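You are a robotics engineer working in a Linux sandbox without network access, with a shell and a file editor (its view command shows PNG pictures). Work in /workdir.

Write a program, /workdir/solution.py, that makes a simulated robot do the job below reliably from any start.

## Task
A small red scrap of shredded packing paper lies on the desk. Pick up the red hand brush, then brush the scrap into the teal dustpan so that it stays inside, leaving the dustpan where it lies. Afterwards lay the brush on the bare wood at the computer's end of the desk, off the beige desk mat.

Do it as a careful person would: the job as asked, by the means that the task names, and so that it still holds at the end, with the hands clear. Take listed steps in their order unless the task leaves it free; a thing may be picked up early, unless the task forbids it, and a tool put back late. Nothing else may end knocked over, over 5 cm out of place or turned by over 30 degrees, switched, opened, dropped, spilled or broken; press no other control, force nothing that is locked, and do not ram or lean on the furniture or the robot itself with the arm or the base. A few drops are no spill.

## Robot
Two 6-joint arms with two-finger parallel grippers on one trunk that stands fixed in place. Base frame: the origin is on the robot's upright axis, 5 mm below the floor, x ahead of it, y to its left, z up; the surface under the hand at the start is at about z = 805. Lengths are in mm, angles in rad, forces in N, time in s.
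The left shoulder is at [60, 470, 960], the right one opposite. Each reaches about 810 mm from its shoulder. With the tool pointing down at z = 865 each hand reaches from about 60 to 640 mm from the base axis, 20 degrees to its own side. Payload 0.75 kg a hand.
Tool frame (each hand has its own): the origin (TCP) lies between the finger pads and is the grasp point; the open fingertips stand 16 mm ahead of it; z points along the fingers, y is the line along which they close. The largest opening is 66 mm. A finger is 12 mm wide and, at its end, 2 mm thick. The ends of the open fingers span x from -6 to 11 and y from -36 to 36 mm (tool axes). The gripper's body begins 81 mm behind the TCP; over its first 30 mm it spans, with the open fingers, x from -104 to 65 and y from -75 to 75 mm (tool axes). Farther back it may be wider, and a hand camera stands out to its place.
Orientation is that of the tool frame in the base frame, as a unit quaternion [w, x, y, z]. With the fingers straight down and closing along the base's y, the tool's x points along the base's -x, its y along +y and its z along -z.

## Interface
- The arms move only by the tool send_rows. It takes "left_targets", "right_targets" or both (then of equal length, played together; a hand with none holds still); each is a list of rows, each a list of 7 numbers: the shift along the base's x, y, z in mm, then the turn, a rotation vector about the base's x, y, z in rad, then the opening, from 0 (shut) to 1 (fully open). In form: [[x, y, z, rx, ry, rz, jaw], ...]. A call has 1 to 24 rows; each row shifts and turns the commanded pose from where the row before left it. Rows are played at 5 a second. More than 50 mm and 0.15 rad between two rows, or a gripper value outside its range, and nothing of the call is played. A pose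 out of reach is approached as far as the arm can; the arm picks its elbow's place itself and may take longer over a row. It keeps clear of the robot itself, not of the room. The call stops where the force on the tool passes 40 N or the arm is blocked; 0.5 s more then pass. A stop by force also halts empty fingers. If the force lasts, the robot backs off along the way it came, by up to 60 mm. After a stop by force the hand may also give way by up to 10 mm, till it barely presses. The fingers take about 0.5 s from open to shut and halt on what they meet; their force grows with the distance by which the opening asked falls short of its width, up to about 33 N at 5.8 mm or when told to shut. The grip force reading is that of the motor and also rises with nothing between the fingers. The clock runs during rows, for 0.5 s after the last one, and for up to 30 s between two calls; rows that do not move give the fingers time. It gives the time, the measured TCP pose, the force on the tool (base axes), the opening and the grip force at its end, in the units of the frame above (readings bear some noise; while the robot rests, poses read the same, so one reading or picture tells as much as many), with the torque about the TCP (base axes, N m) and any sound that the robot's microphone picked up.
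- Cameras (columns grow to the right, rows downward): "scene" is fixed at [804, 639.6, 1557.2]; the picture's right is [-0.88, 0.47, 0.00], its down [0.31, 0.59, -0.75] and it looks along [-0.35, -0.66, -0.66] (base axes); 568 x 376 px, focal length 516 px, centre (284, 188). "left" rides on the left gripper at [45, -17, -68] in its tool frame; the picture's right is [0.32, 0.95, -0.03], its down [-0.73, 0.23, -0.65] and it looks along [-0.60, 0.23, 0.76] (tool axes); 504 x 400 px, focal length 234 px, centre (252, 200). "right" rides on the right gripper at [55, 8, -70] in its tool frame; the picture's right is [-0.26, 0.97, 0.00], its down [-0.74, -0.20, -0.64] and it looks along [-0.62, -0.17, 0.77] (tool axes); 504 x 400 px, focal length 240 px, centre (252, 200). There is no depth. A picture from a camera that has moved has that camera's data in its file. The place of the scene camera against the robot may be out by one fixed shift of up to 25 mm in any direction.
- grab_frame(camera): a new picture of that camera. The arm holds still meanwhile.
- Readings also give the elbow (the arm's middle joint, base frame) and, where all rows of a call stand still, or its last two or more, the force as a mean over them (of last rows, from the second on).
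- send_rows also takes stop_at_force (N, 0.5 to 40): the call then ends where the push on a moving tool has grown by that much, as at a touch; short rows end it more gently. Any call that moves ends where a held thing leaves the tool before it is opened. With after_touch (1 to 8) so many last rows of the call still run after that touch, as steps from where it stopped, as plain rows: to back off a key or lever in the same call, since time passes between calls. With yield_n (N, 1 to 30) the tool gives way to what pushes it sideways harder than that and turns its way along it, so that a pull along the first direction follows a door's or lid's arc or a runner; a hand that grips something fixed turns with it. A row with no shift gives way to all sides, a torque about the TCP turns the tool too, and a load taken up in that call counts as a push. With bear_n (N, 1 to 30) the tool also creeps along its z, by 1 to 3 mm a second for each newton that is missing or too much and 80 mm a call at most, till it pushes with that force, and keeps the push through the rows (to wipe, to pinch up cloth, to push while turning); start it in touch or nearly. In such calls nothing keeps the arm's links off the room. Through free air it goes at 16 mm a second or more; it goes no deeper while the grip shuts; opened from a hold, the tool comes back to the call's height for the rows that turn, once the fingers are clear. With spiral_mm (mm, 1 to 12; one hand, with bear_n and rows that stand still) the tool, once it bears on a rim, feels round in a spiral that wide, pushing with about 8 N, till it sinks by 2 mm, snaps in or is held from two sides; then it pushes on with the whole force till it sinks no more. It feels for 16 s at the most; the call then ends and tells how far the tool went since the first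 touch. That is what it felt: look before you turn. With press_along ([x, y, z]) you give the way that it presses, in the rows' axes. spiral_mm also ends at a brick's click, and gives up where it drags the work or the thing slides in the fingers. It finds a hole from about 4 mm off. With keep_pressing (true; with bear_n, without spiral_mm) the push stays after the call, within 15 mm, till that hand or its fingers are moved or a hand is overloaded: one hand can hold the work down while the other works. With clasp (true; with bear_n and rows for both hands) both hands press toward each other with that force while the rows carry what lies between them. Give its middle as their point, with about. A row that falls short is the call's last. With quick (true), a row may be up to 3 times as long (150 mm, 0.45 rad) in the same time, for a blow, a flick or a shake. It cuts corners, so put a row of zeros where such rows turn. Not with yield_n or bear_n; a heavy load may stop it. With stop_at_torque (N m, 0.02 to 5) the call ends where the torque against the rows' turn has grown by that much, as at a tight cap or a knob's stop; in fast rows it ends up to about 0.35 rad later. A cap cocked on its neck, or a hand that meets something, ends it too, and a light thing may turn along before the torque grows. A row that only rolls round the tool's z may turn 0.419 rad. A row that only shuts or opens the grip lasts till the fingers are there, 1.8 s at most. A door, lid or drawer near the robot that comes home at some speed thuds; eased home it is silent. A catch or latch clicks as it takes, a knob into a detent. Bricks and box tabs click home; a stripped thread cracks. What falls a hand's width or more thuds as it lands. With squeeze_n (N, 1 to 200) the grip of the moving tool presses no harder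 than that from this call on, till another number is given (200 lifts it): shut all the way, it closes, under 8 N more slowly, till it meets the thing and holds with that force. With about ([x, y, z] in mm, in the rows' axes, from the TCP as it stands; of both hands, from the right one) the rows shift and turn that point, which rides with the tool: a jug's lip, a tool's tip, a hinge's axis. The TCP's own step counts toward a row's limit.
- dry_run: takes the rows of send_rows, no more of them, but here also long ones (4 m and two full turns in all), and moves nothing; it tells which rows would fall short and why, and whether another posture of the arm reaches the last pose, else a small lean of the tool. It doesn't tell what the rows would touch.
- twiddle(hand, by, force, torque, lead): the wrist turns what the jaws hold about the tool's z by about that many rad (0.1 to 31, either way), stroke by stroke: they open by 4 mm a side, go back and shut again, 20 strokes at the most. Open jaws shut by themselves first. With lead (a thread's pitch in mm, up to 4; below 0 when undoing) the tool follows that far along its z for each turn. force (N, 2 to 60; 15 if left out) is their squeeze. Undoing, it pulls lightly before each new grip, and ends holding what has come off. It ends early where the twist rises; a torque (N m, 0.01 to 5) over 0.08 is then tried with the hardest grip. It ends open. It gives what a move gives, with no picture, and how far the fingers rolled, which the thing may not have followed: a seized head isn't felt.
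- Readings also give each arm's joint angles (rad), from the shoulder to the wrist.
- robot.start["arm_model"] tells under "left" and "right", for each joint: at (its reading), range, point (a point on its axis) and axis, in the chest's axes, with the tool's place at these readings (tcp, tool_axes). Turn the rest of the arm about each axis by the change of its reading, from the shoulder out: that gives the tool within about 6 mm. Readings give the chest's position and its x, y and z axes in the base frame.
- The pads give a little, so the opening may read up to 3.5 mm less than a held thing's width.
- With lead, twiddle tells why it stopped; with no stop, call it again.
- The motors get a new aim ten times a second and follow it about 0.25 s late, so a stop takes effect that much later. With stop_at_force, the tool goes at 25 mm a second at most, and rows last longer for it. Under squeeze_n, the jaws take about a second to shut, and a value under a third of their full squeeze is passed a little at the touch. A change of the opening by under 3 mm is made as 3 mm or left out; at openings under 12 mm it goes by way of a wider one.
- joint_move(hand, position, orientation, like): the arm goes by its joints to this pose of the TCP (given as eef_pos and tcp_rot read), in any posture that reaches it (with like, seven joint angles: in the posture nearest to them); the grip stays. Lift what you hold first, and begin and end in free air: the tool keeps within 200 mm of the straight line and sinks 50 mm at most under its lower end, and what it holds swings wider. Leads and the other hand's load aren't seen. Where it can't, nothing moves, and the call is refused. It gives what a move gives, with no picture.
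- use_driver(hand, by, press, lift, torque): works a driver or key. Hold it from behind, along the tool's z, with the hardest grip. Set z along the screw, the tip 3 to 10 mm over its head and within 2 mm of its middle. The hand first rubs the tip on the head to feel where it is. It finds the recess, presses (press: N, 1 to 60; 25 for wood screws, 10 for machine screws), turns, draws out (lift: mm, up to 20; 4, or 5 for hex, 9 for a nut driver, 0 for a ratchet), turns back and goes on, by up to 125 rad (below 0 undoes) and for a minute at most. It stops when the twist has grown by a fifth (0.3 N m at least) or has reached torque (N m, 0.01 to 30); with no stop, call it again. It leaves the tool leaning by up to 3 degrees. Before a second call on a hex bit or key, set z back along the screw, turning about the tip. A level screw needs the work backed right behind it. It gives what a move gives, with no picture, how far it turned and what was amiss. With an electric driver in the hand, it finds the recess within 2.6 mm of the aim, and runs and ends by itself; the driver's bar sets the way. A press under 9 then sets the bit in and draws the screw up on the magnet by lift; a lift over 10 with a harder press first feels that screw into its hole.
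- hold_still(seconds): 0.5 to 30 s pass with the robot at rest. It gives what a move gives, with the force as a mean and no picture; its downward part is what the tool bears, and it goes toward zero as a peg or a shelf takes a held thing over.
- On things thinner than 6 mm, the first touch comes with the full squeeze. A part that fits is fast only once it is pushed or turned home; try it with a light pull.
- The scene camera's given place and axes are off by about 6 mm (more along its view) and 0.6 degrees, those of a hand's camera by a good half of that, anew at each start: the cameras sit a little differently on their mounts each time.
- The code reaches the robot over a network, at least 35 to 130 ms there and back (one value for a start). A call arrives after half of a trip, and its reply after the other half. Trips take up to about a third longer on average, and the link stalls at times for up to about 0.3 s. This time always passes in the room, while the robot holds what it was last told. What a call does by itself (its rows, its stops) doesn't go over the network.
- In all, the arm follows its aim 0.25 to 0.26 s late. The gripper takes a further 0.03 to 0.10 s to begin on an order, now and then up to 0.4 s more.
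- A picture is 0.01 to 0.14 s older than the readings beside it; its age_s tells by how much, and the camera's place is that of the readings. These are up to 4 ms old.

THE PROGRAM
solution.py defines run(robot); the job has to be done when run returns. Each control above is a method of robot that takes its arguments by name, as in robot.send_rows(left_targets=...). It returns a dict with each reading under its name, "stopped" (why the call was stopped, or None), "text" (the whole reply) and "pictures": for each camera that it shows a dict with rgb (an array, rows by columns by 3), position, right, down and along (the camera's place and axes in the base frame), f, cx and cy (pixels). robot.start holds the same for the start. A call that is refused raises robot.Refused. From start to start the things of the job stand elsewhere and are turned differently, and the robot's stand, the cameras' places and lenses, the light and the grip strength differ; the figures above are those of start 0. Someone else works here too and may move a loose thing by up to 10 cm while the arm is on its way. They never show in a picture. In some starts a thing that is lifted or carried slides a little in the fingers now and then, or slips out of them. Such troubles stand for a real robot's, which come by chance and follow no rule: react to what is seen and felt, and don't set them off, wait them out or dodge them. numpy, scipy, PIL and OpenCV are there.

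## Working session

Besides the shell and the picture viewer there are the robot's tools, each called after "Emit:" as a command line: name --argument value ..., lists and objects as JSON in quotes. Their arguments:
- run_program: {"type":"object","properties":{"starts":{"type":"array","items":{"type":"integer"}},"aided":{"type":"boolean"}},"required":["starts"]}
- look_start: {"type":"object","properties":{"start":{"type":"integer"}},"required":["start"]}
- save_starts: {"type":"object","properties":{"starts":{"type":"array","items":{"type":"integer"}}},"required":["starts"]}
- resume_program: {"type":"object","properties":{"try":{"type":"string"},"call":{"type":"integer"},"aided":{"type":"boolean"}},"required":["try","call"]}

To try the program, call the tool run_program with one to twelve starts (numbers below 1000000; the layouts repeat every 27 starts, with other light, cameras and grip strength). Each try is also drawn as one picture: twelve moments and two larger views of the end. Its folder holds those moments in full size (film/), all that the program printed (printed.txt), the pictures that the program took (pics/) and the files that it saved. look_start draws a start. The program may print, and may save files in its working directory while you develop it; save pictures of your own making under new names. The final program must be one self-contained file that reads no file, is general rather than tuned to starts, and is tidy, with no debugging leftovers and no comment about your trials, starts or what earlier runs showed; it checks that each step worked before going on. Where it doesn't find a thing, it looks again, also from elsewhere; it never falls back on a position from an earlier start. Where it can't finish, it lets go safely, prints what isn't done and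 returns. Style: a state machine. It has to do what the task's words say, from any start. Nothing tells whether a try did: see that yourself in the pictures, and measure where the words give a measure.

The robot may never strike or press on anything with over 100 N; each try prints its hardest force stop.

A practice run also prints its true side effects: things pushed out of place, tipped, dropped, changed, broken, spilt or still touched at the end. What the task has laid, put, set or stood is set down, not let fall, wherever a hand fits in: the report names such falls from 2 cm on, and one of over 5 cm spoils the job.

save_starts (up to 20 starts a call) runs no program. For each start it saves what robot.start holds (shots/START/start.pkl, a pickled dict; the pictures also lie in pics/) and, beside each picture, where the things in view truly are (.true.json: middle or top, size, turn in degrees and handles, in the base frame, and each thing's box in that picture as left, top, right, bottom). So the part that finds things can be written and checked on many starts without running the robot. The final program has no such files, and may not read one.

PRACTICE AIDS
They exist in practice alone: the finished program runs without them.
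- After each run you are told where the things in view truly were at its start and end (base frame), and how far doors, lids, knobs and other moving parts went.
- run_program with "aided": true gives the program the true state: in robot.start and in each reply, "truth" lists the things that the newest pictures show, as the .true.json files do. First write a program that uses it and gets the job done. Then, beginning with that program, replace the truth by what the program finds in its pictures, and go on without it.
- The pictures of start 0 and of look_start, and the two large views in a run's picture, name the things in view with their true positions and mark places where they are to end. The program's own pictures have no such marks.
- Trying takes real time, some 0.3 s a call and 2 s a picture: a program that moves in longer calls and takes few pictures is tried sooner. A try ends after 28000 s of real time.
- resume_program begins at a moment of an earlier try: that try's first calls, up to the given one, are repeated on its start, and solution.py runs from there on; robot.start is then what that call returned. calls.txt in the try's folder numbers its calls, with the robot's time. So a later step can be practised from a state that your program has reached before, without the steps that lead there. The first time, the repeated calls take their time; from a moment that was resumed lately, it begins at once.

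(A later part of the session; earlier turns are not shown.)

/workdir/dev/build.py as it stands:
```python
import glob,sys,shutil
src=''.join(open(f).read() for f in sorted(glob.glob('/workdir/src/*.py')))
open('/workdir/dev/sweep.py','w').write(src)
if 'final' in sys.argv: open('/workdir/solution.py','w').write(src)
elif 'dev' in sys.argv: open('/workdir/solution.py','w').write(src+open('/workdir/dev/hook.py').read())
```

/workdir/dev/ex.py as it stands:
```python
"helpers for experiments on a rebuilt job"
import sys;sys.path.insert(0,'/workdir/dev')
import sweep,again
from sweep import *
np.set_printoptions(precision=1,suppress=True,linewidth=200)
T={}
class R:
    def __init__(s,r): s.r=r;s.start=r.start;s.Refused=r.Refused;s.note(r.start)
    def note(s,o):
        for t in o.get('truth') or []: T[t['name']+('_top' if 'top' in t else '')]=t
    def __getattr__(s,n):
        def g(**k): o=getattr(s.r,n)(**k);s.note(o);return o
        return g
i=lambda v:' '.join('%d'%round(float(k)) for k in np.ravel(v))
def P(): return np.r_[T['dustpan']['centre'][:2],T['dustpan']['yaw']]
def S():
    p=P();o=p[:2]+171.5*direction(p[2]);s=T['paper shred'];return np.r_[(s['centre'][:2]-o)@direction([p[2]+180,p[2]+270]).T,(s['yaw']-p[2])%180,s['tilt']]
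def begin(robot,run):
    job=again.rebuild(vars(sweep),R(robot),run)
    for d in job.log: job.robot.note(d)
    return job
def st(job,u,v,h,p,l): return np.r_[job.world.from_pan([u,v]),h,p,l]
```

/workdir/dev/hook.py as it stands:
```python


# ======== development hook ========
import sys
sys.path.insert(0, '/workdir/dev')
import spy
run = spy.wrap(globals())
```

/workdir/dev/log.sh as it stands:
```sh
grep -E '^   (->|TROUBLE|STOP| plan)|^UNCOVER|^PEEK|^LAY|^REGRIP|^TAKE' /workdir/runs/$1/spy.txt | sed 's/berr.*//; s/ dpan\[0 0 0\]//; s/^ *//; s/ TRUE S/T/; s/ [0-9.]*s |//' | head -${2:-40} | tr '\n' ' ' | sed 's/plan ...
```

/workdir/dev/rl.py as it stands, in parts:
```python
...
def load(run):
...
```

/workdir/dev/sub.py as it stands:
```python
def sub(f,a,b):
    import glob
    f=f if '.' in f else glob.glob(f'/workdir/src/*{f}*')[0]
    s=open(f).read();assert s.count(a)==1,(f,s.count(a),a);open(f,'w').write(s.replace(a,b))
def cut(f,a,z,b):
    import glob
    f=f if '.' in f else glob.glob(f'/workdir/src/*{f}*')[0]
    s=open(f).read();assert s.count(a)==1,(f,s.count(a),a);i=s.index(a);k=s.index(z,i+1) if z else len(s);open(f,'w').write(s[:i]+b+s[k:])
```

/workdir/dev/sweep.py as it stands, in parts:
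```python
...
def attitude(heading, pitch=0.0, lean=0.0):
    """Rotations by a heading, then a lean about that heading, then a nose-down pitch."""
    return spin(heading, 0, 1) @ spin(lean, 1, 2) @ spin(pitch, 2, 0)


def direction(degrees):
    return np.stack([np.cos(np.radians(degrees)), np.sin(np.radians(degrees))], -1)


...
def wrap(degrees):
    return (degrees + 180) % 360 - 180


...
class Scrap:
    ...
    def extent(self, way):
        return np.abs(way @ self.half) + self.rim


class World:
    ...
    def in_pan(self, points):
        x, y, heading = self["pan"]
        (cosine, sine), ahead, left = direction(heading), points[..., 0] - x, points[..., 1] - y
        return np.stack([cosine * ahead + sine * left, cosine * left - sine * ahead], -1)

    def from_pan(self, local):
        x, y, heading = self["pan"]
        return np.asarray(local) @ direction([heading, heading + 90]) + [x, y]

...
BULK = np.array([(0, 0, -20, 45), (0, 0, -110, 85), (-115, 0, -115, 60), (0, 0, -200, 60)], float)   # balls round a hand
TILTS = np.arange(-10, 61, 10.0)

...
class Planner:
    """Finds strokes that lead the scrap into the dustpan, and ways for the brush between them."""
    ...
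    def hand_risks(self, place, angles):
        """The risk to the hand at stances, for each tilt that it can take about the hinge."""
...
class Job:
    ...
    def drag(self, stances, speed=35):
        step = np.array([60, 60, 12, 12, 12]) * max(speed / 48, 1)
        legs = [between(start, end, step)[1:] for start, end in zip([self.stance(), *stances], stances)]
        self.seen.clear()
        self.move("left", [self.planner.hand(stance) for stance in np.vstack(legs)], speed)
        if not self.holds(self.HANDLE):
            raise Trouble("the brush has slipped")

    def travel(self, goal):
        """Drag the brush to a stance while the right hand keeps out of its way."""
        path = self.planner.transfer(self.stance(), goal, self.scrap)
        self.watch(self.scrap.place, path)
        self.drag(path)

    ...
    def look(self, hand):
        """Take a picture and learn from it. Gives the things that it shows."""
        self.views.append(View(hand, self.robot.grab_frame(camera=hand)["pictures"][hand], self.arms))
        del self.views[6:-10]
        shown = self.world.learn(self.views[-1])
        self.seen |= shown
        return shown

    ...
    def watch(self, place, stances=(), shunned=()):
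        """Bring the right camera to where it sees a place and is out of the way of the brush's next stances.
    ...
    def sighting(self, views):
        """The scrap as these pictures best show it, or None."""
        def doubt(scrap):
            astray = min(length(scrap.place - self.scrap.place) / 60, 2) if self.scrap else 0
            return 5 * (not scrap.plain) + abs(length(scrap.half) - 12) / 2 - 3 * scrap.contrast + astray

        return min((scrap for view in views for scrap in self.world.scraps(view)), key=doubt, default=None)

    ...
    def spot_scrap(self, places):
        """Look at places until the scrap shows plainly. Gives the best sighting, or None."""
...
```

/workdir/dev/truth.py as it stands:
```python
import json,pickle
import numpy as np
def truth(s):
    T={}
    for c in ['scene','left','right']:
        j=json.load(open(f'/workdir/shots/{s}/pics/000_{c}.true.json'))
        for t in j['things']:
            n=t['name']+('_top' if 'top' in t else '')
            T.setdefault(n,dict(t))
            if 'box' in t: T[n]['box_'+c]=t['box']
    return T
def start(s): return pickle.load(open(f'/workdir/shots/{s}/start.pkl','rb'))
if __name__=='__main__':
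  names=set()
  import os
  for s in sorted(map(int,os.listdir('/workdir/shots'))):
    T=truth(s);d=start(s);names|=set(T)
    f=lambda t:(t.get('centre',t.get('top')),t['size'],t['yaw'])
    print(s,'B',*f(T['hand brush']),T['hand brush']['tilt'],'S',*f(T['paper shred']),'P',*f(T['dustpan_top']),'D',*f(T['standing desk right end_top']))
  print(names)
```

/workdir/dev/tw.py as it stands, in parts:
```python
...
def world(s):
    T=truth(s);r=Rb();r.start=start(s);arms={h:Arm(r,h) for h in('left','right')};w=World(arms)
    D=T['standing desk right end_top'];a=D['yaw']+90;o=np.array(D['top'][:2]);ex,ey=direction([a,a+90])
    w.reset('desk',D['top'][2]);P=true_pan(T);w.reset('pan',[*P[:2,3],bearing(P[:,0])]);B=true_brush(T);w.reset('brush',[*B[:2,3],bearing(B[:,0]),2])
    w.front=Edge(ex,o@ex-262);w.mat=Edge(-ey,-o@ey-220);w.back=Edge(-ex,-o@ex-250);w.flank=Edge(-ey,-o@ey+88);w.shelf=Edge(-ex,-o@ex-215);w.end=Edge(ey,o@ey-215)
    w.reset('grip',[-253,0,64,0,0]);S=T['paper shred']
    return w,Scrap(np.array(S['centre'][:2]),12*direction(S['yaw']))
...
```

View /workdir/dev/m.png

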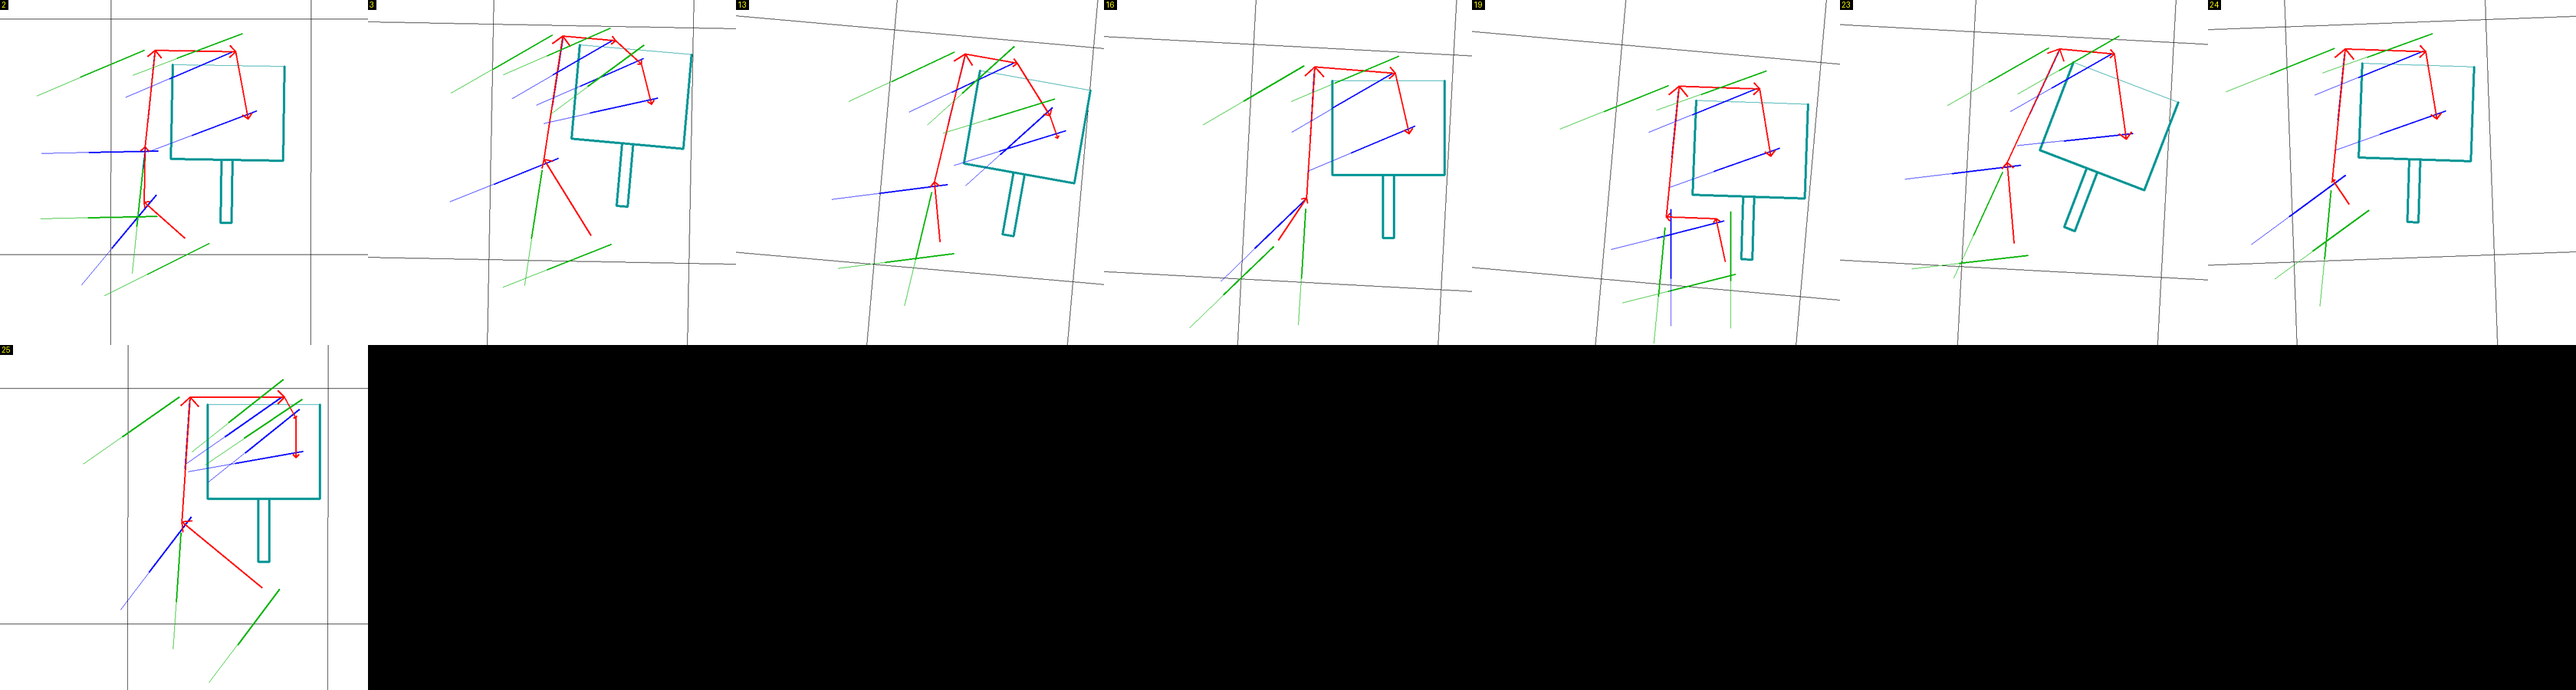

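```bash
cd /workdir; cat > dev/e19.py <<'E'
from tw import *
for s in (2,3,13,16,19,23,24,25):
    w,S=world(s);p=Planner(w);T=truth(s)
    K=[k for k in T if 'keycap' in k or 'box' in k]
    b=T[K[0]] if K else None
    ax=wrap(w['pan'][2]-180)
    o='%d pan %s ax %d'%(s,w['pan'][:2].round(),ax)
    if b:
        c=np.array(b['centre'][:2]);e=direction([b['yaw'],b['yaw']+90]);cs=w.in_pan(np.array([c+e[0]*i*b['size'][0]/2+e[1]*j*b['size'][1]/2 for i in(-1,1) for j in(-1,1)]))
        o+=' box '+str(cs[np.argsort(-cs[:,0])[:2]].round().tolist())
    print(o)
    for lean,pitch,u in((0,12,-20),(22,4,-70)):
        r=[]
        for v in(-160,-100,-40,20,60,100):
            hs=np.arange(-110,0,1.0);pl=np.tile(w.from_pan([u,v]),(len(hs),1));an=np.c_[hs,0*hs+pitch,0*hs+lean]
            k=p.hand_risks(pl,an).min(-1)<1.5
            r.append(int(hs[k][0]-ax) if k.any() else None)
        print('   lean',lean,r)
E
python dev/e19.py; grep -n "" dev/rig.py | sed -n 1,5p
```

```text
2 pan [707. -97.] ax -1
   lean 0 [-74, -74, -72, -70, -67, -62]
   lean 22 [-79, -77, -75, -72, -67, -56]
3 pan [ 742. -182.] ax -5
   lean 0 [-62, -60, -56, -46, None, None]
   lean 22 [-64, -61, -51, None, None, None]
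13 pan [ 675. -251.] ax -10
   lean 0 [-63, -60, -56, -45, None, None]
   lean 22 [-65, -61, -50, None, None, None]
16 pan [ 674. -218.] ax 0
   lean 0 [-78, -76, -71, -63, None, None]
   lean 22 [-81, -78, -73, None, None, None]
19 pan [ 627. -209.] ax -2
   lean 0 [-83, -81, -78, -73, -67, -57]
   lean 22 [-87, -84, -81, -74, -64, None]
23 pan [ 671. -221.] ax -21
   lean 0 [-48, -48, -47, -44, -39, None]
   lean 22 [-50, -49, -45, None, None, None]
24 pan [708. -57.] ax -2
   lean 0 [-73, -73, -72, -71, -69, -66]
   lean 22 [-77, -76, -75, -73, -71, -66]
25 pan [ 720. -173.] ax 0
   lean 0 [-70, -69, -67, -60, None, None]
   lean 22 [-72, -71, -68, None, None, None]
1:"practice rig: the right hand re-places the scrap between trial strokes"
2:from ex import *
3:import pickle,traceback,time,signal
4:class Rig:
5:    def __init__(s,robot,limit):
```

```bash
cd /workdir; cat dev/ex.py dev/again.py; sed -n 1,200p dev/rig.py | head -60; for r in 032_start70 032_start78 032_start67 039_start46 039_start43 039_start51 039_start40; do echo == $r; sh dev/log.sh $r 16 | cut -c1-150; done
```

```text
"helpers for experiments on a rebuilt job"
import sys;sys.path.insert(0,'/workdir/dev')
import sweep,again
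from sweep import *
np.set_printoptions(precision=1,suppress=True,linewidth=200)
T={}
class R:
    def __init__(s,r): s.r=r;s.start=r.start;s.Refused=r.Refused;s.note(r.start)
    def note(s,o):
        for t in o.get('truth') or []: T[t['name']+('_top' if 'top' in t else '')]=t
    def __getattr__(s,n):
        def g(**k): o=getattr(s.r,n)(**k);s.note(o);return o
        return g
i=lambda v:' '.join('%d'%round(float(k)) for k in np.ravel(v))
def P(): return np.r_[T['dustpan']['centre'][:2],T['dustpan']['yaw']]
def S():
    p=P();o=p[:2]+171.5*direction(p[2]);s=T['paper shred'];return np.r_[(s['centre'][:2]-o)@direction([p[2]+180,p[2]+270]).T,(s['yaw']-p[2])%180,s['tilt']]
def begin(robot,run):
    job=again.rebuild(vars(sweep),R(robot),run)
    for d in job.log: job.robot.note(d)
    return job
def st(job,u,v,h,p,l): return np.r_[job.world.from_pan([u,v]),h,p,l]
"rebuild a Job from the log of a run, at the moment that a resumed robot starts from"
import pickle,numpy as np
def rebuild(G,robot,run):
    globals().update({k:v for k,v in G.items() if not k.startswith('__') and k!='run'})
    L=pickle.load(open(f'/workdir/runs/{run}/log.pkl','rb'));now=robot.start
    class F: start=L[0]
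    job=Job(F);w=job.world;A=job.left;closed=False
    for v in job.views: w.learn(v)
    for n,d in enumerate(L[1:],1):
        name,k=d['call']
        if 'pic' in d:
            job.views.append(View(d['cam'],d['pic'],job.arms));w.learn(job.views[-1])
            if w.mat: job.scrap=job.sighting(job.views[-1:]) or job.scrap
            if abs(d.get('t',-9)-now['t'])<.051: break
            continue
        for h,a in job.arms.items():
            a.read(d)
            for row in k.get(h+'_targets',[]): a.command=advance(a.command,np.array(row[:6]));a.jaw=row[6]
            if d['stopped'] and h+'_targets' in k: a.command=a.measured
        if A.jaw==0 and not w.mat: w.map_desk(job.views)
        if not w.held and 15<A.width<26:
            t=(np.linalg.inv(w.pose('brush'))@w.tool('left',A.joints))[:3,3];w.reset('grip',[t[0],0,t[2],0,0]);w.held=True
        if closed and A.jaw==1:
            if w.held: P=w.pose('brush');w.held=False;w.reset('brush',[*P[:2,3],bearing(P[:,0]),0])
            w.loosen('brush',[30,30,5,1])
        closed=A.jaw==0
        if abs(d['t']-now['t'])<.051: break
    else: raise SystemError('no such moment')
    for a in job.arms.values():
        a.robot=robot;a.aim=a.joints;e=a.inverse(a.command,a.joints)[0]-a.joints;a.trend=np.clip(e/a.PLAY,-1,1);a.bias=.5*(e-a.trend*a.PLAY)
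    job.robot=robot;job.log=L[:n+1]
    return job
"practice rig: the right hand re-places the scrap between trial strokes"
from ex import *
import pickle,traceback,time,signal
class Rig:
    def __init__(s,robot,limit):
        def bark(*a): raise SystemError('watchdog')
        signal.signal(signal.SIGALRM,bark);signal.alarm(limit+300);s.end=time.time()+limit
        s.j=j=Job(R(robot));s.w=j.world;s.pl=j.planner;s.out=[];s.log=open('rig.txt','w',buffering=1)
        j.survey();j.pick_up();j.take_handle();j.find_scrap();s.p0=None;s.age=0
    def say(s,*a): print(*a,file=s.log)
    def finger(s,place,psi,h):
        w=s.w;sh=w.arms['right'].shoulder;b=bearing(place-sh[:2]);psi=(psi-b+110)%180-110
        for t in range(0,40,2):
            Rm=attitude(b,-t)@attitude(psi)@DOWN;p=np.r_[place,w.desk+w.floor(place)+h]-16*Rm[:,2]-2*Rm[:,0]
            if length(p-200*Rm[:,2]-sh)<570: return frame(Rm,p)
        raise Trouble('far')
    def settle(s,pose,n=3):
        j=s.j
        for _ in range(n):
            j.move('right',[pose],25)
            if length(difference(pose,s.w.tool('right',j.arms['right'].joints))[:3])<3: break
    def go(s,A):
        path=s.pl.transfer(s.j.stance(),A,s.j.scrap)[::-3][::-1];s.j.watch(s.j.scrap.place,path);s.j.drag(path,48)
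    def park(s):
        if s.w.in_pan(s.j.stance())[1]>-200: s.go(np.r_[s.w.from_pan([-10,-225]),-80,8,0])
    def find(s):
        j=s.j;j.scrap=j.spot_scrap([j.scrap.place]*2+[s.w.from_pan([150,30]),s.w.from_pan([0,30])]) or (j.uncover() and j.scrap)
    def put(s,uv,a):
        j=s.j;w=s.w;A=j.arms['right']
        for k in range(3):
            c=j.scrap;psi=bearing(c.half);u,v=w.in_pan(c.place);op=.36;pl=c.place
            if 0<u<215 and abs(v)<122 and (u>185 or abs(v)>100):
                pl=w.from_pan(np.clip([u,v],[0,-103],[187,103]));s.say('wall',i([u,v]))
            A.jaw=op;j.move('right',[s.finger(pl,psi,110)],48);s.settle(s.finger(pl,psi,14));s.settle(s.finger(pl,psi,-7-2*k),2)
            A.set_jaw(0);j.move('right',[s.finger(pl,psi,25),s.finger(pl,psi,85)],30);s.say('pick',i([u,v]),A.width)
            if A.width>.6: break
            j.move('right',[advance(j.tool('right'),np.r_[-60,0,130,0,0,0])],48);s.find()
        else: raise SystemError('no pick')
        pl=w.from_pan(uv);psi=w['pan'][2]+a
        j.move('right',[s.finger(pl,psi,85)],48);s.settle(s.finger(pl,psi,3));A.set_jaw(.3 if A.width<12 else .6)
        j.move('right',[s.finger(pl,psi,60),advance(s.finger(pl,psi,60),np.r_[-90,-30,140,0,0,0])],48)
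        A.jaw=1.0;j.scrap=Scrap(pl,c.half);s.find()
    def note(s,*row):
        s.out.append(row);pickle.dump(s.out,open('res.pkl','wb'));s.say('ROW',i(row))
    def uva(s): return (*s.w.in_pan(s.j.scrap.place),(bearing(s.j.scrap.half)-s.w['pan'][2])%180)
    def loop(s,trial):
        bad=0
        while time.time()<s.end and bad<6:
            try: trial()
            except Trouble as e: bad+=1;s.say(traceback.format_exc()[-600:])
def main(robot,limit,trial):
    g=None
    try: g=Rig(robot,limit);g.rng=np.random.default_rng(int(time.time()*1000)%2**31);g.loop(lambda:trial(g))
    except BaseException as e: print(repr(e));open('err.txt','w').write(traceback.format_exc())
    signal.alarm(0);print(g and len(g.out))
== 032_start70
-> S[344 -240] T[346 -239 a57 t0]  TAKE_HANDLE @20 t24 -> S[345 -242] T[346 -239 a57 t0]  
 plan 13.8 phi66 h-80 p4 a-28 ->[95 -178] +3 -> S[86 -190] T[89 -190 a102 t0]  
 plan 10.9 phi0 h-20 p12 a0 ->[-30 -146] +2 -> S[-33 -150] T[-29 -151 a94 t0]  
 plan 8.2 phi-55 h-40 p14 a-13 ->[-16 15] +1 -> S[-23 -117] T[-19 -115 a91 t0]  
 plan 9.3 phi-15 h-68 p12 a0 ->[-30 -45] +2 -> S[-34 -40] T[-32 -42 a105 t0]  
 plan 5.5 phi-66 h-41 p14 a-13 ->[-16 15] +1 -> S[-13 3] T[-12 1 a107 t0]  
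 plan 2.7 phi-100 h-61 p10 a-16 ->[115 45] +0 -> S[-8 3] T[-7 5 a98 t0]  
 plan 3.2 phi-88 h-72 p14 a-13 ->[115 45] +0 

== 032_start78
-> S[306 -140] T[306 -140 a60 t0]  TAKE_HANDLE @22 t24 -> S[306 -139] T[306 -140 a60 t0]  
 plan 9.9 phi88 h-53 p4 a-28 ->[255 -178] +3 -> S[250 -184] T[250 -184 a67 t0]  
 plan 8.7 phi0 h-3 p12 a0 ->[-16 -178] +2 -> S[-16 -178] T[-15 -179 a88 t0]  
 plan 6.5 phi-15 h-67 p12 a0 ->[-48 15] +1 -> S[-51 26] T[-15 -179 a88 t0]  
 plan 2.3 phi-100 h-67 p6 a-21 ->[115 70] +0 TROUBLE the pan is not where it should be T[-2 61 a134 t4] dpan[-77 6 -10]  -> S[114 70] T[-2 61 a134 t4]

== 032_start67
-> S[381 -144] T[381 -144 a124 t0]  TAKE_HANDLE @19 t22 -> S[381 -144] T[381 -144 a124 t0]  
 plan 14.1 phi88 h-88 p4 a-28 ->[180 -178] +3 -> S[168 -175] T[168 -172 a102 t0]  
 plan 12.3 phi0 h-14 p12 a0 ->[-30 -160] +2 -> S[-29 -156] T[-27 -156 a84 t0]  
 plan 9.9 phi-55 h-49 p17 a-11 ->[-16 -15] +1 -> S[-17 -14] T[-25 -121 a78 t0]  UNCOVER @59 t110 -> S[-37 -140] T[-25 -121 a78 t0]  
 plan 9.5 phi-66 h-43 p17 a-11 ->[-16 -15] +1 -> S[-16 -15] T[-24 -122 a84 t0]  UNCOVER @77 t151 -> S[-27 -123] T[-24 -122 a84 t0]  
 plan 10.5 phi-55 h-76 p17 a-11 ->[95 70] +0 

== 039_start46
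-> S[346 -47] T[347 -47 a139 t0]  TAKE_HANDLE @20 t23 -> S[347 -46] T[347 -47 a139 t0]  
 plan 14.1 phi77/77 h-64 p10 ->[255 -70] +4 -> S[275 -64] T[277 -64 a139 t0]  
 plan 12.4 phi77/77 h0 p10 ->[255 -160] +3 -> S[262 -142] T[261 -141 a175 t0]  
 plan 10.0 phi88/88 h-10 p10 ->[255 -178] +3 -> S[262 -167] T[256 -164 a175 t0]  
 plan 8.7 phi0/0 h-2 p12 ->[-30 -160] +2 -> S[256 -164] T[256 -164 a175 t0]  
 plan 8.5 phi0/0 h-2 p12 ->[-30 -160] +2 -> S[-42 -163] T[256 -164 a175 t0]  
 plan 5.3 phi-24/-24 h-71 p12 ->[-30 15] +1 -> S[-30 14] T[256 -164 a175 t0]  PEEK @88 t185 

== 039_start43

== 039_start51

== 039_start40
-> S[380 -144] T[381 -144 a124 t0]  TAKE_HANDLE @20 t22 -> S[381 -144] T[381 -144 a124 t0]  
 plan 14.2 phi88/88 h-82 p4 ->[255 -178] +4 -> S[249 -176] T[249 -175 a95 t0]  
 plan 12.9 phi0/0 h-12 p12 ->[-30 -160] +3 -> S[-31 -153] T[-30 -153 a85 t0]  
 plan 9.5 phi-35/-35 h-64 p12 ->[-30 -45] +1 -> S[-30 -45] T[-50 -115 a65 t0]  PEEK @60 t111 -> S[-30 -45] T[-50 -115 a65 t0]  UNCOVER @60 t111 -> S[-
 plan 19.0 phi-66/-66 h-45 p10 ->[-30 -15] +1 -> S[-30 -15] T[-50 -115 a65 t0]  PEEK @74 t139 
grep: /workdir/runs/039_start43/spy.txt: No such file or directory
grep: /workdir/runs/039_start51/spy.txt: No such file or directory
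```

```bash
cd /workdir; cat > dev/rake.py <<'E'
from ex import *
import signal,traceback
def trial(j,p,h,pace,to=70,slant=0,lean=0):
    w=j.world;c=j.scrap;H=wrap(w['pan'][2]-180+h);d=direction(H);way=direction(H+180+slant)
    A=np.r_[c.place+d*(c.extent(d)+5/np.tan(np.radians(p))+7),H,p,lean]
    j.travel(A);c=j.spot_scrap([c.place]) or c
    A=np.r_[c.place+d*(c.extent(d)+5/np.tan(np.radians(p))+7),H,p,lean]
    u0=w.in_pan(A)[0];D=(to-u0)/(way@direction(w['pan'][2]))
    path=[A+np.r_[way*s,0,0,0] for s in np.r_[np.arange(pace,D-5,pace),D]]
    j.watch(c.place,path);j.drag([A]);j.look('right');s0=S();p0=P()
    j.drag(path,max(1.5*pace,30));j.look('right');s1=S()
    c=j.sighting(j.views[-1:])
    if not c:
        j.drag([path[-1]+np.r_[d*15,0,0,0]],20);j.scrap=Scrap(path[-1][:2],np.zeros(2));c=j.spot_scrap([path[-1][:2]]*2)
    print('p%d h%d pace%d'%(p,h,pace),i(s0),'->',i(s1),'|',i(S()),'seen',c and i(w.in_pan(c.place)),'dpan',i(wrap(P()-p0)))
    if c: j.scrap=c
    return not c or w.in_pan(c.place)[0]>15
def main(robot,run,V):
    def bark(*a): raise SystemError('watchdog')
    signal.signal(signal.SIGALRM,bark);signal.alarm(1200)
    try:
        j=begin(robot,run);j.scrap=j.spot_scrap([j.scrap.place]) or j.scrap
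        for v in V:
            if trial(j,*v): break
    except BaseException: print(traceback.format_exc()[-500:])
    signal.alarm(0)
E
cat > solution.py <<'E'
import sys;sys.path.insert(0,'/workdir/dev')
from rake import main
def run(robot): main(robot,'032_start70',[(40,-25,20),(40,-25,50),(30,-25,50),(52,-25,50),(40,15,75)])
E
sed -n 72,78p runs/032_start70/calls.txt | cut -c1-100
```

```text
72 137.1 s send_rows
73 137.3 s grab_frame
74 143.1 s send_rows
75 143.4 s grab_frame
76 145.1 s send_rows
77 146.5 s send_rows
78 149.0 s send_rows
```

Emit:
resume_program --try "032_start70" --call 74 --aided true

```text
start 70: the program ran to its end; ended at 151 s after 2 calls; force stops 0; side effects: hand brush is still touched; picture: runs/043_start70/film.png
truly, at the start (base frame, mm): hand brush middle [416.0, 133.0, 847.0], turned -93.0 degrees; paper shred middle [329.0, 21.0, 807.0], turned 57.0 degrees; dustpan top [541.0, -218.0, 811.0], turned 0.0 degrees; standing desk right end top [493.0, -132.0, 806.0], turned -93.0 degrees; dustpan middle [503.0, -218.0, 837.0], turned 0.0 degrees; mouse middle [573.0, 246.0, 829.0], turned -105.0 degrees; computer glass door middle [469.0, -520.0, 931.0], turned to 0.0 degrees (shut 0.0, open 100.0); desk keyboard second control key middle [571.0, 393.0, 835.0], slid to -0.0 (shut 0.0, open 4.0); desk keyboard menu key middle [571.0, 417.0, 835.0], slid to -0.0 (shut 0.0, open 4.0); desk keyboard second shift key middle [590.0, 407.0, 835.0], slid to -0.0 (shut 0.0, open 4.0)
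truly, at the end (base frame, mm): hand brush middle [655.0, -116.0, 867.0], turned -62.0 degrees; dustpan top [541.0, -218.0, 811.0], turned 0.0 degrees; standing desk right end top [493.0, -132.0, 806.0], turned -93.0 degrees; dustpan middle [503.0, -218.0, 838.0], turned 0.0 degrees; mini radio power button middle [810.0, 38.0, 983.0], slid to -0.0 (shut 0.0, open 2.0); mini radio tuning dial middle [802.0, 49.0, 1017.0], turned to 0.0 degrees (shut 0.0, open 270.0); keycap box middle [830.0, -138.0, 860.0], turned -85.0 degrees; mouse middle [573.0, 246.0, 829.0], turned -105.0 degrees; mini radio middle [843.0, 71.0, 1002.0], turned -93.0 degrees; spare keyboard middle [790.0, 204.0, 896.0], turned -93.0 degrees; computer glass door middle [469.0, -520.0, 931.0], turned to 0.0 degrees (shut 0.0, open 100.0); desk keyboard second control key middle [571.0, 393.0, 836.0], slid to -0.0 (shut 0.0, open 4.0); desk keyboard backslash key middle [628.0, 395.0, 836.0], slid to -0.0 (shut 0.0, open 4.0); desk keyboard backspace key middle [647.0, 399.0, 836.0], slid to -0.0 (shut 0.0, open 4.0); desk keyboard enter key middle [609.0, 402.0, 835.0], slid to -0.0 (shut 0.0, open 4.0); desk keyboard second shift key middle [590.0, 407.0, 835.0], slid to -0.0 (shut 0.0, open 4.0)
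truly, parts that move: computer glass door turns from 0 (shut) to 100 (open) degrees: 0 at the start, 0 to 0 on the way, 0 at the end; desk keyboard second control key slides from 0 (shut) to 4 (open) mm: -0 at the start, -0 to -0 on the way, -0 at the end; desk keyboard menu key slides from 0 (shut) to 4 (open) mm: -0 at the start, -0 to -0 on the way, -0 at the end; desk keyboard second shift key slides from 0 (shut) to 4 (open) mm: -0 at the start, -0 to -0 on the way, -0 at the end; desk keyboard slash key slides from 0 (shut) to 4 (open) mm: -0 at the start, -0 to -0 on the way, -0 at the end; mini radio tuning dial turns from 0 (shut) to 270 (open) degrees: 0 at the start, 0 to 0 on the way, 0 at the end; mini radio power button slides from 0 (shut) to 2 (open) mm: -0 at the start, -0 to -0 on the way, -0 at the end; desk keyboard semicolon key slides from 0 (shut) to 4 (open) mm: -0 at the start, -0 to -0 on the way, -0 at the end
   ~~~~~~~~^^^
  File "/workdir/dev/sweep.py", line 1059, in travel
    self.drag(path)
    ~~~~~~~~~^^^^^^
  File "/workdir/dev/sweep.py", line 1051, in drag
    self.move("left", [self.planner.hand(stance) for stance in np.vstack(legs)], speed)
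    ~~~~~~~~~^^^^^^^^^^^^^^^^^^^^^^^^^^^^^^^^^^^^^^^^^^^^^^^^^^^^^^^^^^^^^^^^^^^^^^^^^^
  File "/workdir/dev/sweep.py", line 998, in move
    raise Trouble(f"a pose is out of the {hand} arm's reach")
sweep.Trouble: a pose is out of the left arm's reach
```

```bash
cd /workdir; python - <<'E'
import sys;sys.path.insert(0,'dev')
from sub import *
sub('plan','TILTS = np.arange(-10, 61, 10.0)','TILTS = np.arange(-10, 91, 10.0)')
E
python dev/build.py; cat > dev/e20.py <<'E'
from tw import *
for s in (2,3,13,16,19,23,24,25):
    w,S=world(s);p=Planner(w);ax=wrap(w['pan'][2]-180);o='%2d'%s
    for lean,pitch,u,vs in((0,12,-20,(-160,-80,0)),(22,4,-60,(-20,25,60)),(0,30,-35,(-70,-30)),(0,40,-35,(-70,-30))):
        o+=' | p%d'%pitch
        for v in vs:
            hs=np.arange(-110,30,1.0);pl=np.tile(w.from_pan([u,v]),(len(hs),1));an=np.c_[hs,0*hs+pitch,0*hs+lean]
            k=p.hand_risks(pl,an).min(-1)<2.2
            o+=' %d..%d'%tuple(hs[k][[0,-1]]-ax) if k.any() else ' -'
    print(o)
E
python dev/e20.py; grep -E "^(APPROACH|SWEEP|WITHDRAW|FIND)" runs/039_start46/spy.txt | tr '\n' ' ';  grep -E "^(APPROACH|SWEEP|WITHDRAW|FIND)" runs/032_start70/spy.txt | tr '\n' ' '
```

```text
 2 | p12 -76..15 -75..5 -73..-5 | p4 -77..-19 -74..-27 -70..-33 | p30 -70..0 -68..-7 | p40 -65..-5 -62..-12
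 3 | p12 -64..5 -63..-5 -58..-18 | p4 -51..-42 - - | p30 -51..-17 -44..-28 | p40 - -
13 | p12 -65..4 -63..-7 -58..-20 | p4 -49..-46 - - | p30 -51..-18 -43..-31 | p40 - -
16 | p12 -80..1 -77..-10 -72..-23 | p4 -73..-39 -58..-57 - | p30 -69..-18 -64..-27 | p40 -61..-26 -
19 | p12 -84..6 -82..-5 -78..-17 | p4 -81..-30 -76..-39 -69..-49 | p30 -76..-11 -72..-18 | p40 -71..-16 -66..-25
23 | p12 -51..16 -52..7 -51..-3 | p4 -47..-25 - - | p30 -41..-4 -39..-11 | p40 - -
24 | p12 -74..21 -74..11 -73..1 | p4 -77..-12 -75..-19 -73..-25 | p30 -70..6 -68..0 | p40 -66..3 -64..-4
25 | p12 -73..4 -72..-7 -68..-19 | p4 -68..-36 - - | p30 -64..-15 -59..-23 | p40 -55..-24 -
FIND_SCRAP @28 t31 APPROACH @30 t33 SWEEP @33 t58 WITHDRAW @37 t63 FIND_SCRAP @39 t64 APPROACH @44 t69 SWEEP @46 t86 WITHDRAW @50 t90 FIND_SCRAP @52 t92 APPROACH @54 t93 SWEEP @56 t109 WITHDRAW @60 t113 FIND_SCRAP @62 t116 APPROACH @63 t116 SWEEP @65 t133 FIND_SCRAP @66 t133 APPROACH @67 t133 SWEEP @68 t146 WITHDRAW @72 t154 FIND_SCRAP @74 t156 APPROACH @78 t163 SWEEP @79 t177 WITHDRAW @82 t182 FIND_SCRAP @84 t183 APPROACH @95 t194 SWEEP @96 t207 WITHDRAW @100 t214 FIND_SCRAP @104 t218 APPROACH @122 t256 SWEEP @125 t268 WITHDRAW @129 t274 FIND_SCRAP @133 t278 FIND_SCRAP @25 t30 APPROACH @27 t32 SWEEP @30 t48 FIND_SCRAP @35 t58 APPROACH @36 t58 SWEEP @37 t69 FIND_SCRAP @42 t75 APPROACH @43 t75 SWEEP @44 t84 FIND_SCRAP @50 t96 APPROACH @59 t106 SWEEP @60 t117 FIND_SCRAP @65 t126 APPROACH @66 t126 SWEEP @68 t132 FIND_SCRAP @72 t137 APPROACH @73 t137 SWEEP @74 t143 FIND_SCRAP @79 t151 APPROACH @88 t162 SWEEP @91 t175 FIND_SCRAP @96 t182 APPROACH @103 t192 SWEEP @105 t204 FIND_SCRAP @110 t213 
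```

```bash
cd /workdir; cat > solution.py <<'E'
import sys;sys.path.insert(0,'/workdir/dev')
from rake import main
def run(robot): main(robot,'032_start70',[(30,-26,20,70,14),(30,-26,45,70,14),(36,-28,70,70,14)])
E
sed -n 63,67p runs/032_start70/calls.txt | cut -c1-100
```

```text
63 122.4 s send_rows
64 124.6 s send_rows
65 126.0 s send_rows
66 126.3 s grab_frame
67 130.0 s send_rows
```

Emit:
resume_program --try "032_start70" --call 65 --aided true

```text
start 70: the program ran to its end; ended at 158 s after 20 calls; force stops 0; side effects: hand brush is still touched; picture: runs/044_start70/film.png
truly, at the start (base frame, mm): hand brush middle [416.0, 133.0, 847.0], turned -93.0 degrees; paper shred middle [329.0, 21.0, 807.0], turned 57.0 degrees; dustpan top [541.0, -218.0, 811.0], turned 0.0 degrees; standing desk right end top [493.0, -132.0, 806.0], turned -93.0 degrees; dustpan middle [503.0, -218.0, 837.0], turned 0.0 degrees; mouse middle [573.0, 246.0, 829.0], turned -105.0 degrees; computer glass door middle [469.0, -520.0, 931.0], turned to 0.0 degrees (shut 0.0, open 100.0); desk keyboard second control key middle [571.0, 393.0, 835.0], slid to -0.0 (shut 0.0, open 4.0); desk keyboard menu key middle [571.0, 417.0, 835.0], slid to -0.0 (shut 0.0, open 4.0); desk keyboard second shift key middle [590.0, 407.0, 835.0], slid to -0.0 (shut 0.0, open 4.0)
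truly, at the end (base frame, mm): hand brush middle [523.0, -111.0, 912.0], turned -25.0 degrees; dustpan top [538.0, -218.0, 811.0], turned 1.0 degrees; standing desk right end top [493.0, -132.0, 806.0], turned -93.0 degrees; dustpan middle [500.0, -218.0, 838.0], turned 1.0 degrees; computer glass door middle [469.0, -520.0, 931.0], turned to 0.0 degrees (shut 0.0, open 100.0); mouse middle [573.0, 246.0, 829.0], turned -105.0 degrees; mini radio tuning dial middle [802.0, 49.0, 1017.0], turned to 0.0 degrees (shut 0.0, open 270.0); mini radio power button middle [810.0, 38.0, 983.0], slid to -0.0 (shut 0.0, open 2.0); keycap box middle [840.0, -138.0, 860.0], turned -82.0 degrees; mini radio middle [843.0, 71.0, 1002.0], turned -93.0 degrees; toadstool figure middle [838.0, 71.0, 1106.0], turned -73.0 degrees
truly, parts that move: computer glass door turns from 0 (shut) to 100 (open) degrees: 0 at the start, 0 to 0 on the way, 0 at the end; desk keyboard second control key slides from 0 (shut) to 4 (open) mm: -0 at the start, -0 to -0 on the way, -0 at the end; desk keyboard menu key slides from 0 (shut) to 4 (open) mm: -0 at the start, -0 to -0 on the way, -0 at the end; desk keyboard second shift key slides from 0 (shut) to 4 (open) mm: -0 at the start, -0 to -0 on the way, -0 at the end; desk keyboard slash key slides from 0 (shut) to 4 (open) mm: -0 at the start, -0 to -0 on the way, -0 at the end; mini radio tuning dial turns from 0 (shut) to 270 (open) degrees: 0 at the start, 0 to 0 on the way, 0 at the end; mini radio power button slides from 0 (shut) to 2 (open) mm: -0 at the start, -0 to -0 on the way, -0 at the end; desk keyboard semicolon key slides from 0 (shut) to 4 (open) mm: -0 at the start, -0 to -0 on the way, -0 at the end
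p30 h-26 pace20 -34 -43 105 0 -> -21 -60 95 0 | -21 -60 95 0 seen -22 -60 dpan -2 0 1
p30 h-26 pace45 -21 -60 95 0 -> -22 -60 95 0 | -22 -60 95 0 seen None dpan -1 0 0
```

```bash
cd /workdir; ls runs/044_start70/pics | tr '\n' ' '; cat dev/pm.py; python dev/pm.py 044_start70 0 200 1 3
```

```text
084_right.json 084_right.png 090_right.json 090_right.png 092_right.json 092_right.png 094_right.json 094_right.png 097_right.json 097_right.png 099_right.json 099_right.png 101_right.json 101_right.png 104_right.json 104_right.png 106_right.json 106_right.png "montage of a run's saved pictures: pm.py run from to [scale] [cols]"
import numpy as np,cv2,sys,glob,os
r=sys.argv[1];ims=[]
for f in sorted(glob.glob(f'/workdir/runs/{r}/pics/*.png')):
    n=int(os.path.basename(f).split('_')[0])
    if int(sys.argv[2])<=n<=int(sys.argv[3]):
        im=cv2.imread(f);im=cv2.resize(im,(504,400));cv2.putText(im,f'{n}',(2,18),0,.7,(0,255,255),2);ims.append(im)
c=min(int(sys.argv[5]) if len(sys.argv)>5 else 4,len(ims));ims+=[ims[0]*0]*(-len(ims)%c);k=float(sys.argv[4]) if len(sys.argv)>4 else .65
cv2.imwrite('/workdir/dev/m.png',cv2.resize(np.vstack([np.hstack(ims[i:i+c]) for i in range(0,len(ims),c)]),None,fx=k,fy=k,interpolation=cv2.INTER_AREA))
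```

View /workdir/dev/m.png

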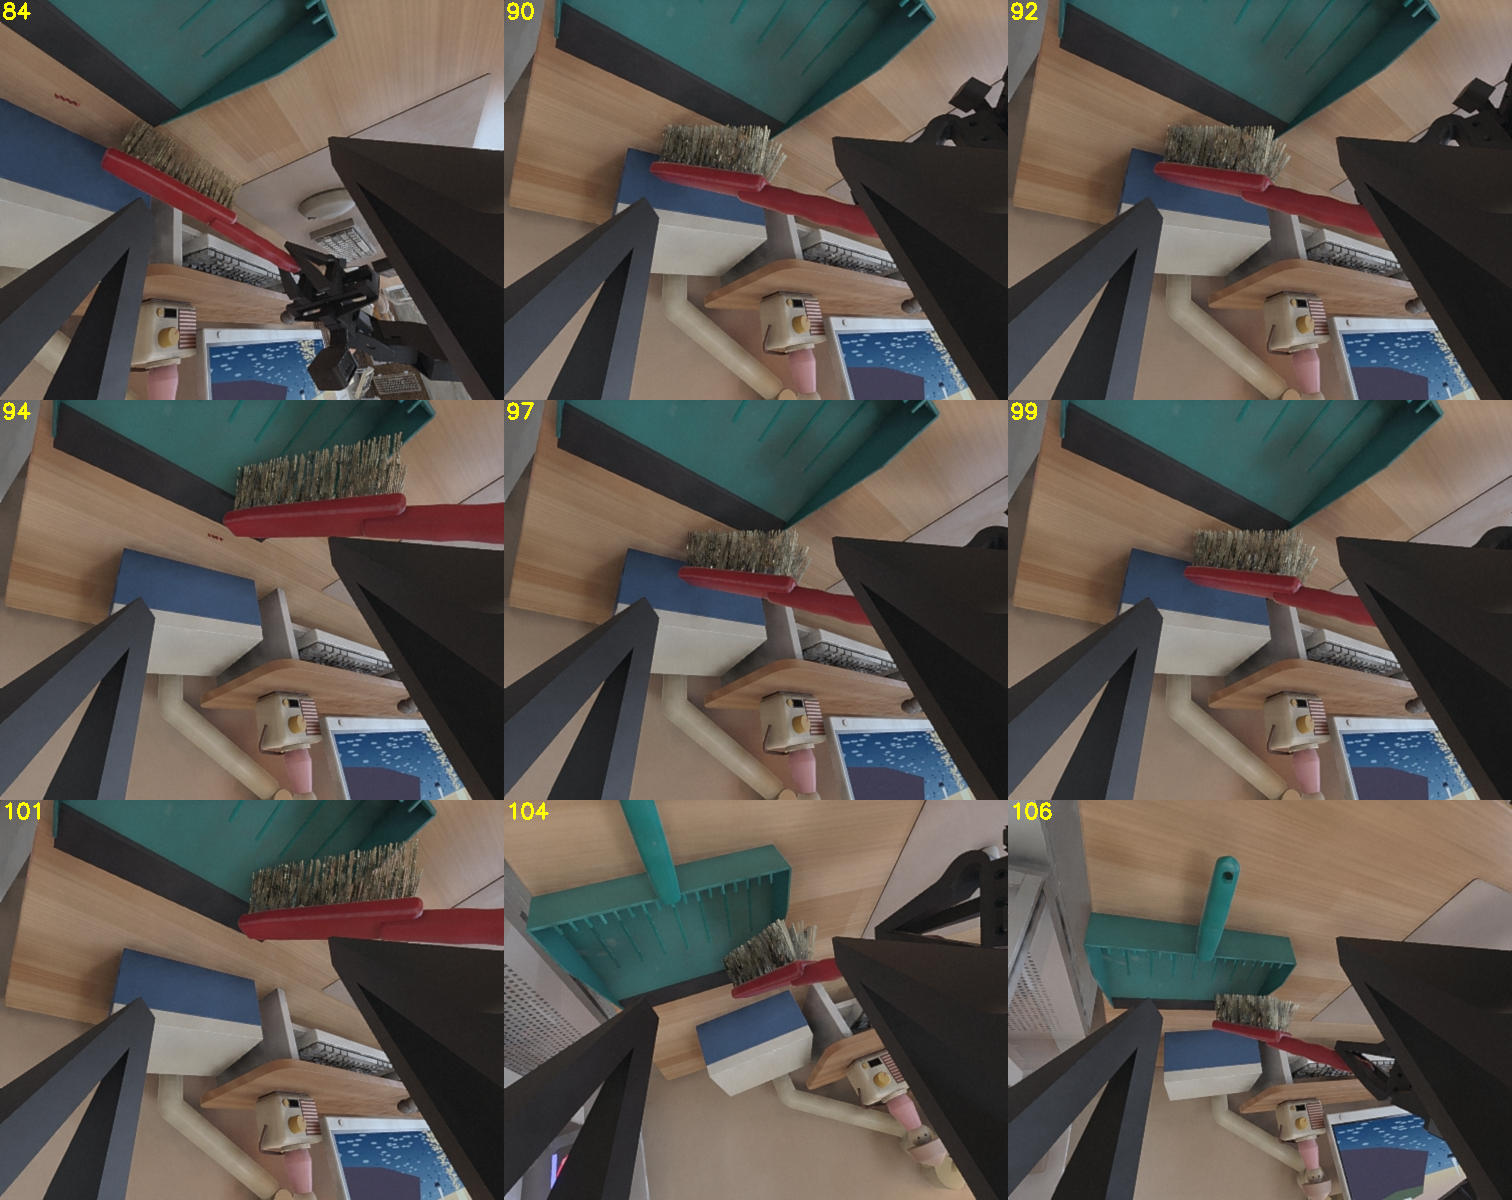

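```bash
cd /workdir; grep -n "def true_brush" -A6 dev/*.py | head -12; python - <<'E'
import pickle
L=pickle.load(open('runs/032_start70/log.pkl','rb'))
for t in L[65]['truth']:
    if t['name'] in('hand brush','paper shred','dustpan'): print(t)
E
```

```text
dev/rl.py:26:def true_brush(T):
dev/rl.py-27-    B=T['hand brush'];return frame(attitude(B['yaw']),[*(B['centre'][:2]+138*direction(B['yaw'])),B['centre'][2]-39])
dev/rl.py-28-def draw(v,poses):
dev/rl.py-29-    im=cv2.resize(v.raw,None,fx=2,fy=2)
dev/rl.py-30-    for c,col in(('teal',(0,255,0)),('red',(255,255,0))):
dev/rl.py-31-        for p in v.outlines[c][0]: cv2.circle(im,tuple((p*2+.5).round().astype(int)),1,col,-1)
dev/rl.py-32-    for n,P in poses.items():
{'name': 'hand brush', 'centre': [657.0, -2.0, 888.0], 'size': [284.0, 36.0, 78.0], 'yaw': -69.0, 'tilt': 20, 'foot_top_z': [804.0, 973.0], 'handles': [[631.0, 65.0, 940.0]]}
{'name': 'paper shred', 'centre': [707.0, -176.0, 808.0], 'size': [23.0, 5.0, 3.0], 'yaw': 105.0, 'tilt': 0, 'foot_top_z': [806.0, 809.0]}
{'name': 'dustpan', 'top': [541.0, -218.0, 811.0], 'size': [143.0, 202.0], 'yaw': 0.0}
{'name': 'dustpan', 'centre': [503.0, -218.0, 838.0], 'size': [343.0, 245.0, 64.0], 'yaw': 0.0, 'tilt': 0, 'foot_top_z': [806.0, 870.0], 'handles': [[384.0, -219.0, 855.0]]}
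```

```bash
cd /workdir; cat >> dev/ex.py <<'E'
def TIP():
    B=T['hand brush'];t=B['centre']+attitude(B['yaw'],B['tilt'])@[138,0,-39];p=P();o=p[:2]+171.5*direction(p[2])
    return np.r_[(t[:2]-o)@direction([p[2]+180,p[2]+270]).T,t[2]-T['dustpan']['foot_top_z'][0],B['yaw'],B['tilt']]
E
python - <<'E'
import sys;sys.path.insert(0,'dev')
from sub import *
sub('dev/rake.py',"j.drag(path,max(1.5*pace,30));","print(' want',i(w.in_pan(A)),'tip',i(TIP()))\n    if pace<15:\n        for q in path[:6]: j.drag([q]);print('  ',i(TIP()),'|',i(S()))\n        path=path[6:]\n    j.drag(path,max(1.5*pace,30));")
E
cat > solution.py <<'E'
import sys;sys.path.insert(0,'/workdir/dev')
from rake import main
def run(robot): main(robot,'032_start70',[(30,-26,12,50,5),(24,-26,45,50,5)])
E
```

```text
(no output)
```

Emit:
resume_program --try "032_start70" --call 65 --aided true

```text
start 70: the program ran to its end; ended at 154 s after 20 calls; force stops 0; side effects: hand brush is still touched; picture: runs/045_start70/film.png
truly, at the start (base frame, mm): hand brush middle [416.0, 133.0, 847.0], turned -93.0 degrees; paper shred middle [329.0, 21.0, 807.0], turned 57.0 degrees; dustpan top [541.0, -218.0, 811.0], turned 0.0 degrees; standing desk right end top [493.0, -132.0, 806.0], turned -93.0 degrees; dustpan middle [503.0, -218.0, 837.0], turned 0.0 degrees; mouse middle [573.0, 246.0, 829.0], turned -105.0 degrees; computer glass door middle [469.0, -520.0, 931.0], turned to 0.0 degrees (shut 0.0, open 100.0); desk keyboard second control key middle [571.0, 393.0, 835.0], slid to -0.0 (shut 0.0, open 4.0); desk keyboard menu key middle [571.0, 417.0, 835.0], slid to -0.0 (shut 0.0, open 4.0); desk keyboard second shift key middle [590.0, 407.0, 835.0], slid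 to -0.0 (shut 0.0, open 4.0)
truly, at the end (base frame, mm): 
truly, parts that move: computer glass door turns from 0 (shut) to 100 (open) degrees: 0 at the start, 0 to 0 on the way, 0 at the end; desk keyboard second control key slides from 0 (shut) to 4 (open) mm: -0 at the start, -0 to -0 on the way, -0 at the end; desk keyboard menu key slides from 0 (shut) to 4 (open) mm: -0 at the start, -0 to -0 on the way, -0 at the end; desk keyboard second shift key slides from 0 (shut) to 4 (open) mm: -0 at the start, -0 to -0 on the way, -0 at the end; monitor power button slides from 0 (shut) to 2 (open) mm: -0 at the start, -0 to -0 on the way, -0 at the end; mini radio tuning dial turns from 0 (shut) to 270 (open) degrees: 0 at the start, 0 to 0 on the way, 0 at the end; mini radio power button slides from 0 (shut) to 2 (open) mm: -0 at the start, -0 to -0 on the way, -0 at the end; desk keyboard backslash key slides from 0 (shut) to 4 (open) mm: -0 at the start, -0 to -0 on the way, -0 at the end
 want -58 -29 tip -48 -19 -1 -28 31
   -48 -27 -2 -27 30 | -34 -43 105 0
   -35 -37 -1 -26 30 | -34 -43 105 0
   -35 -37 -1 -26 30 | -34 -43 105 0
   -35 -37 -1 -26 30 | -34 -43 105 0
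   -35 -37 -1 -26 30 | -34 -43 105 0
   -35 -37 -1 -26 30 | -34 -43 105 0
p30 h-26 pace12 -34 -43 105 0 -> -34 -43 105 0 | -34 -43 105 0 seen None dpan 0 0 0
```

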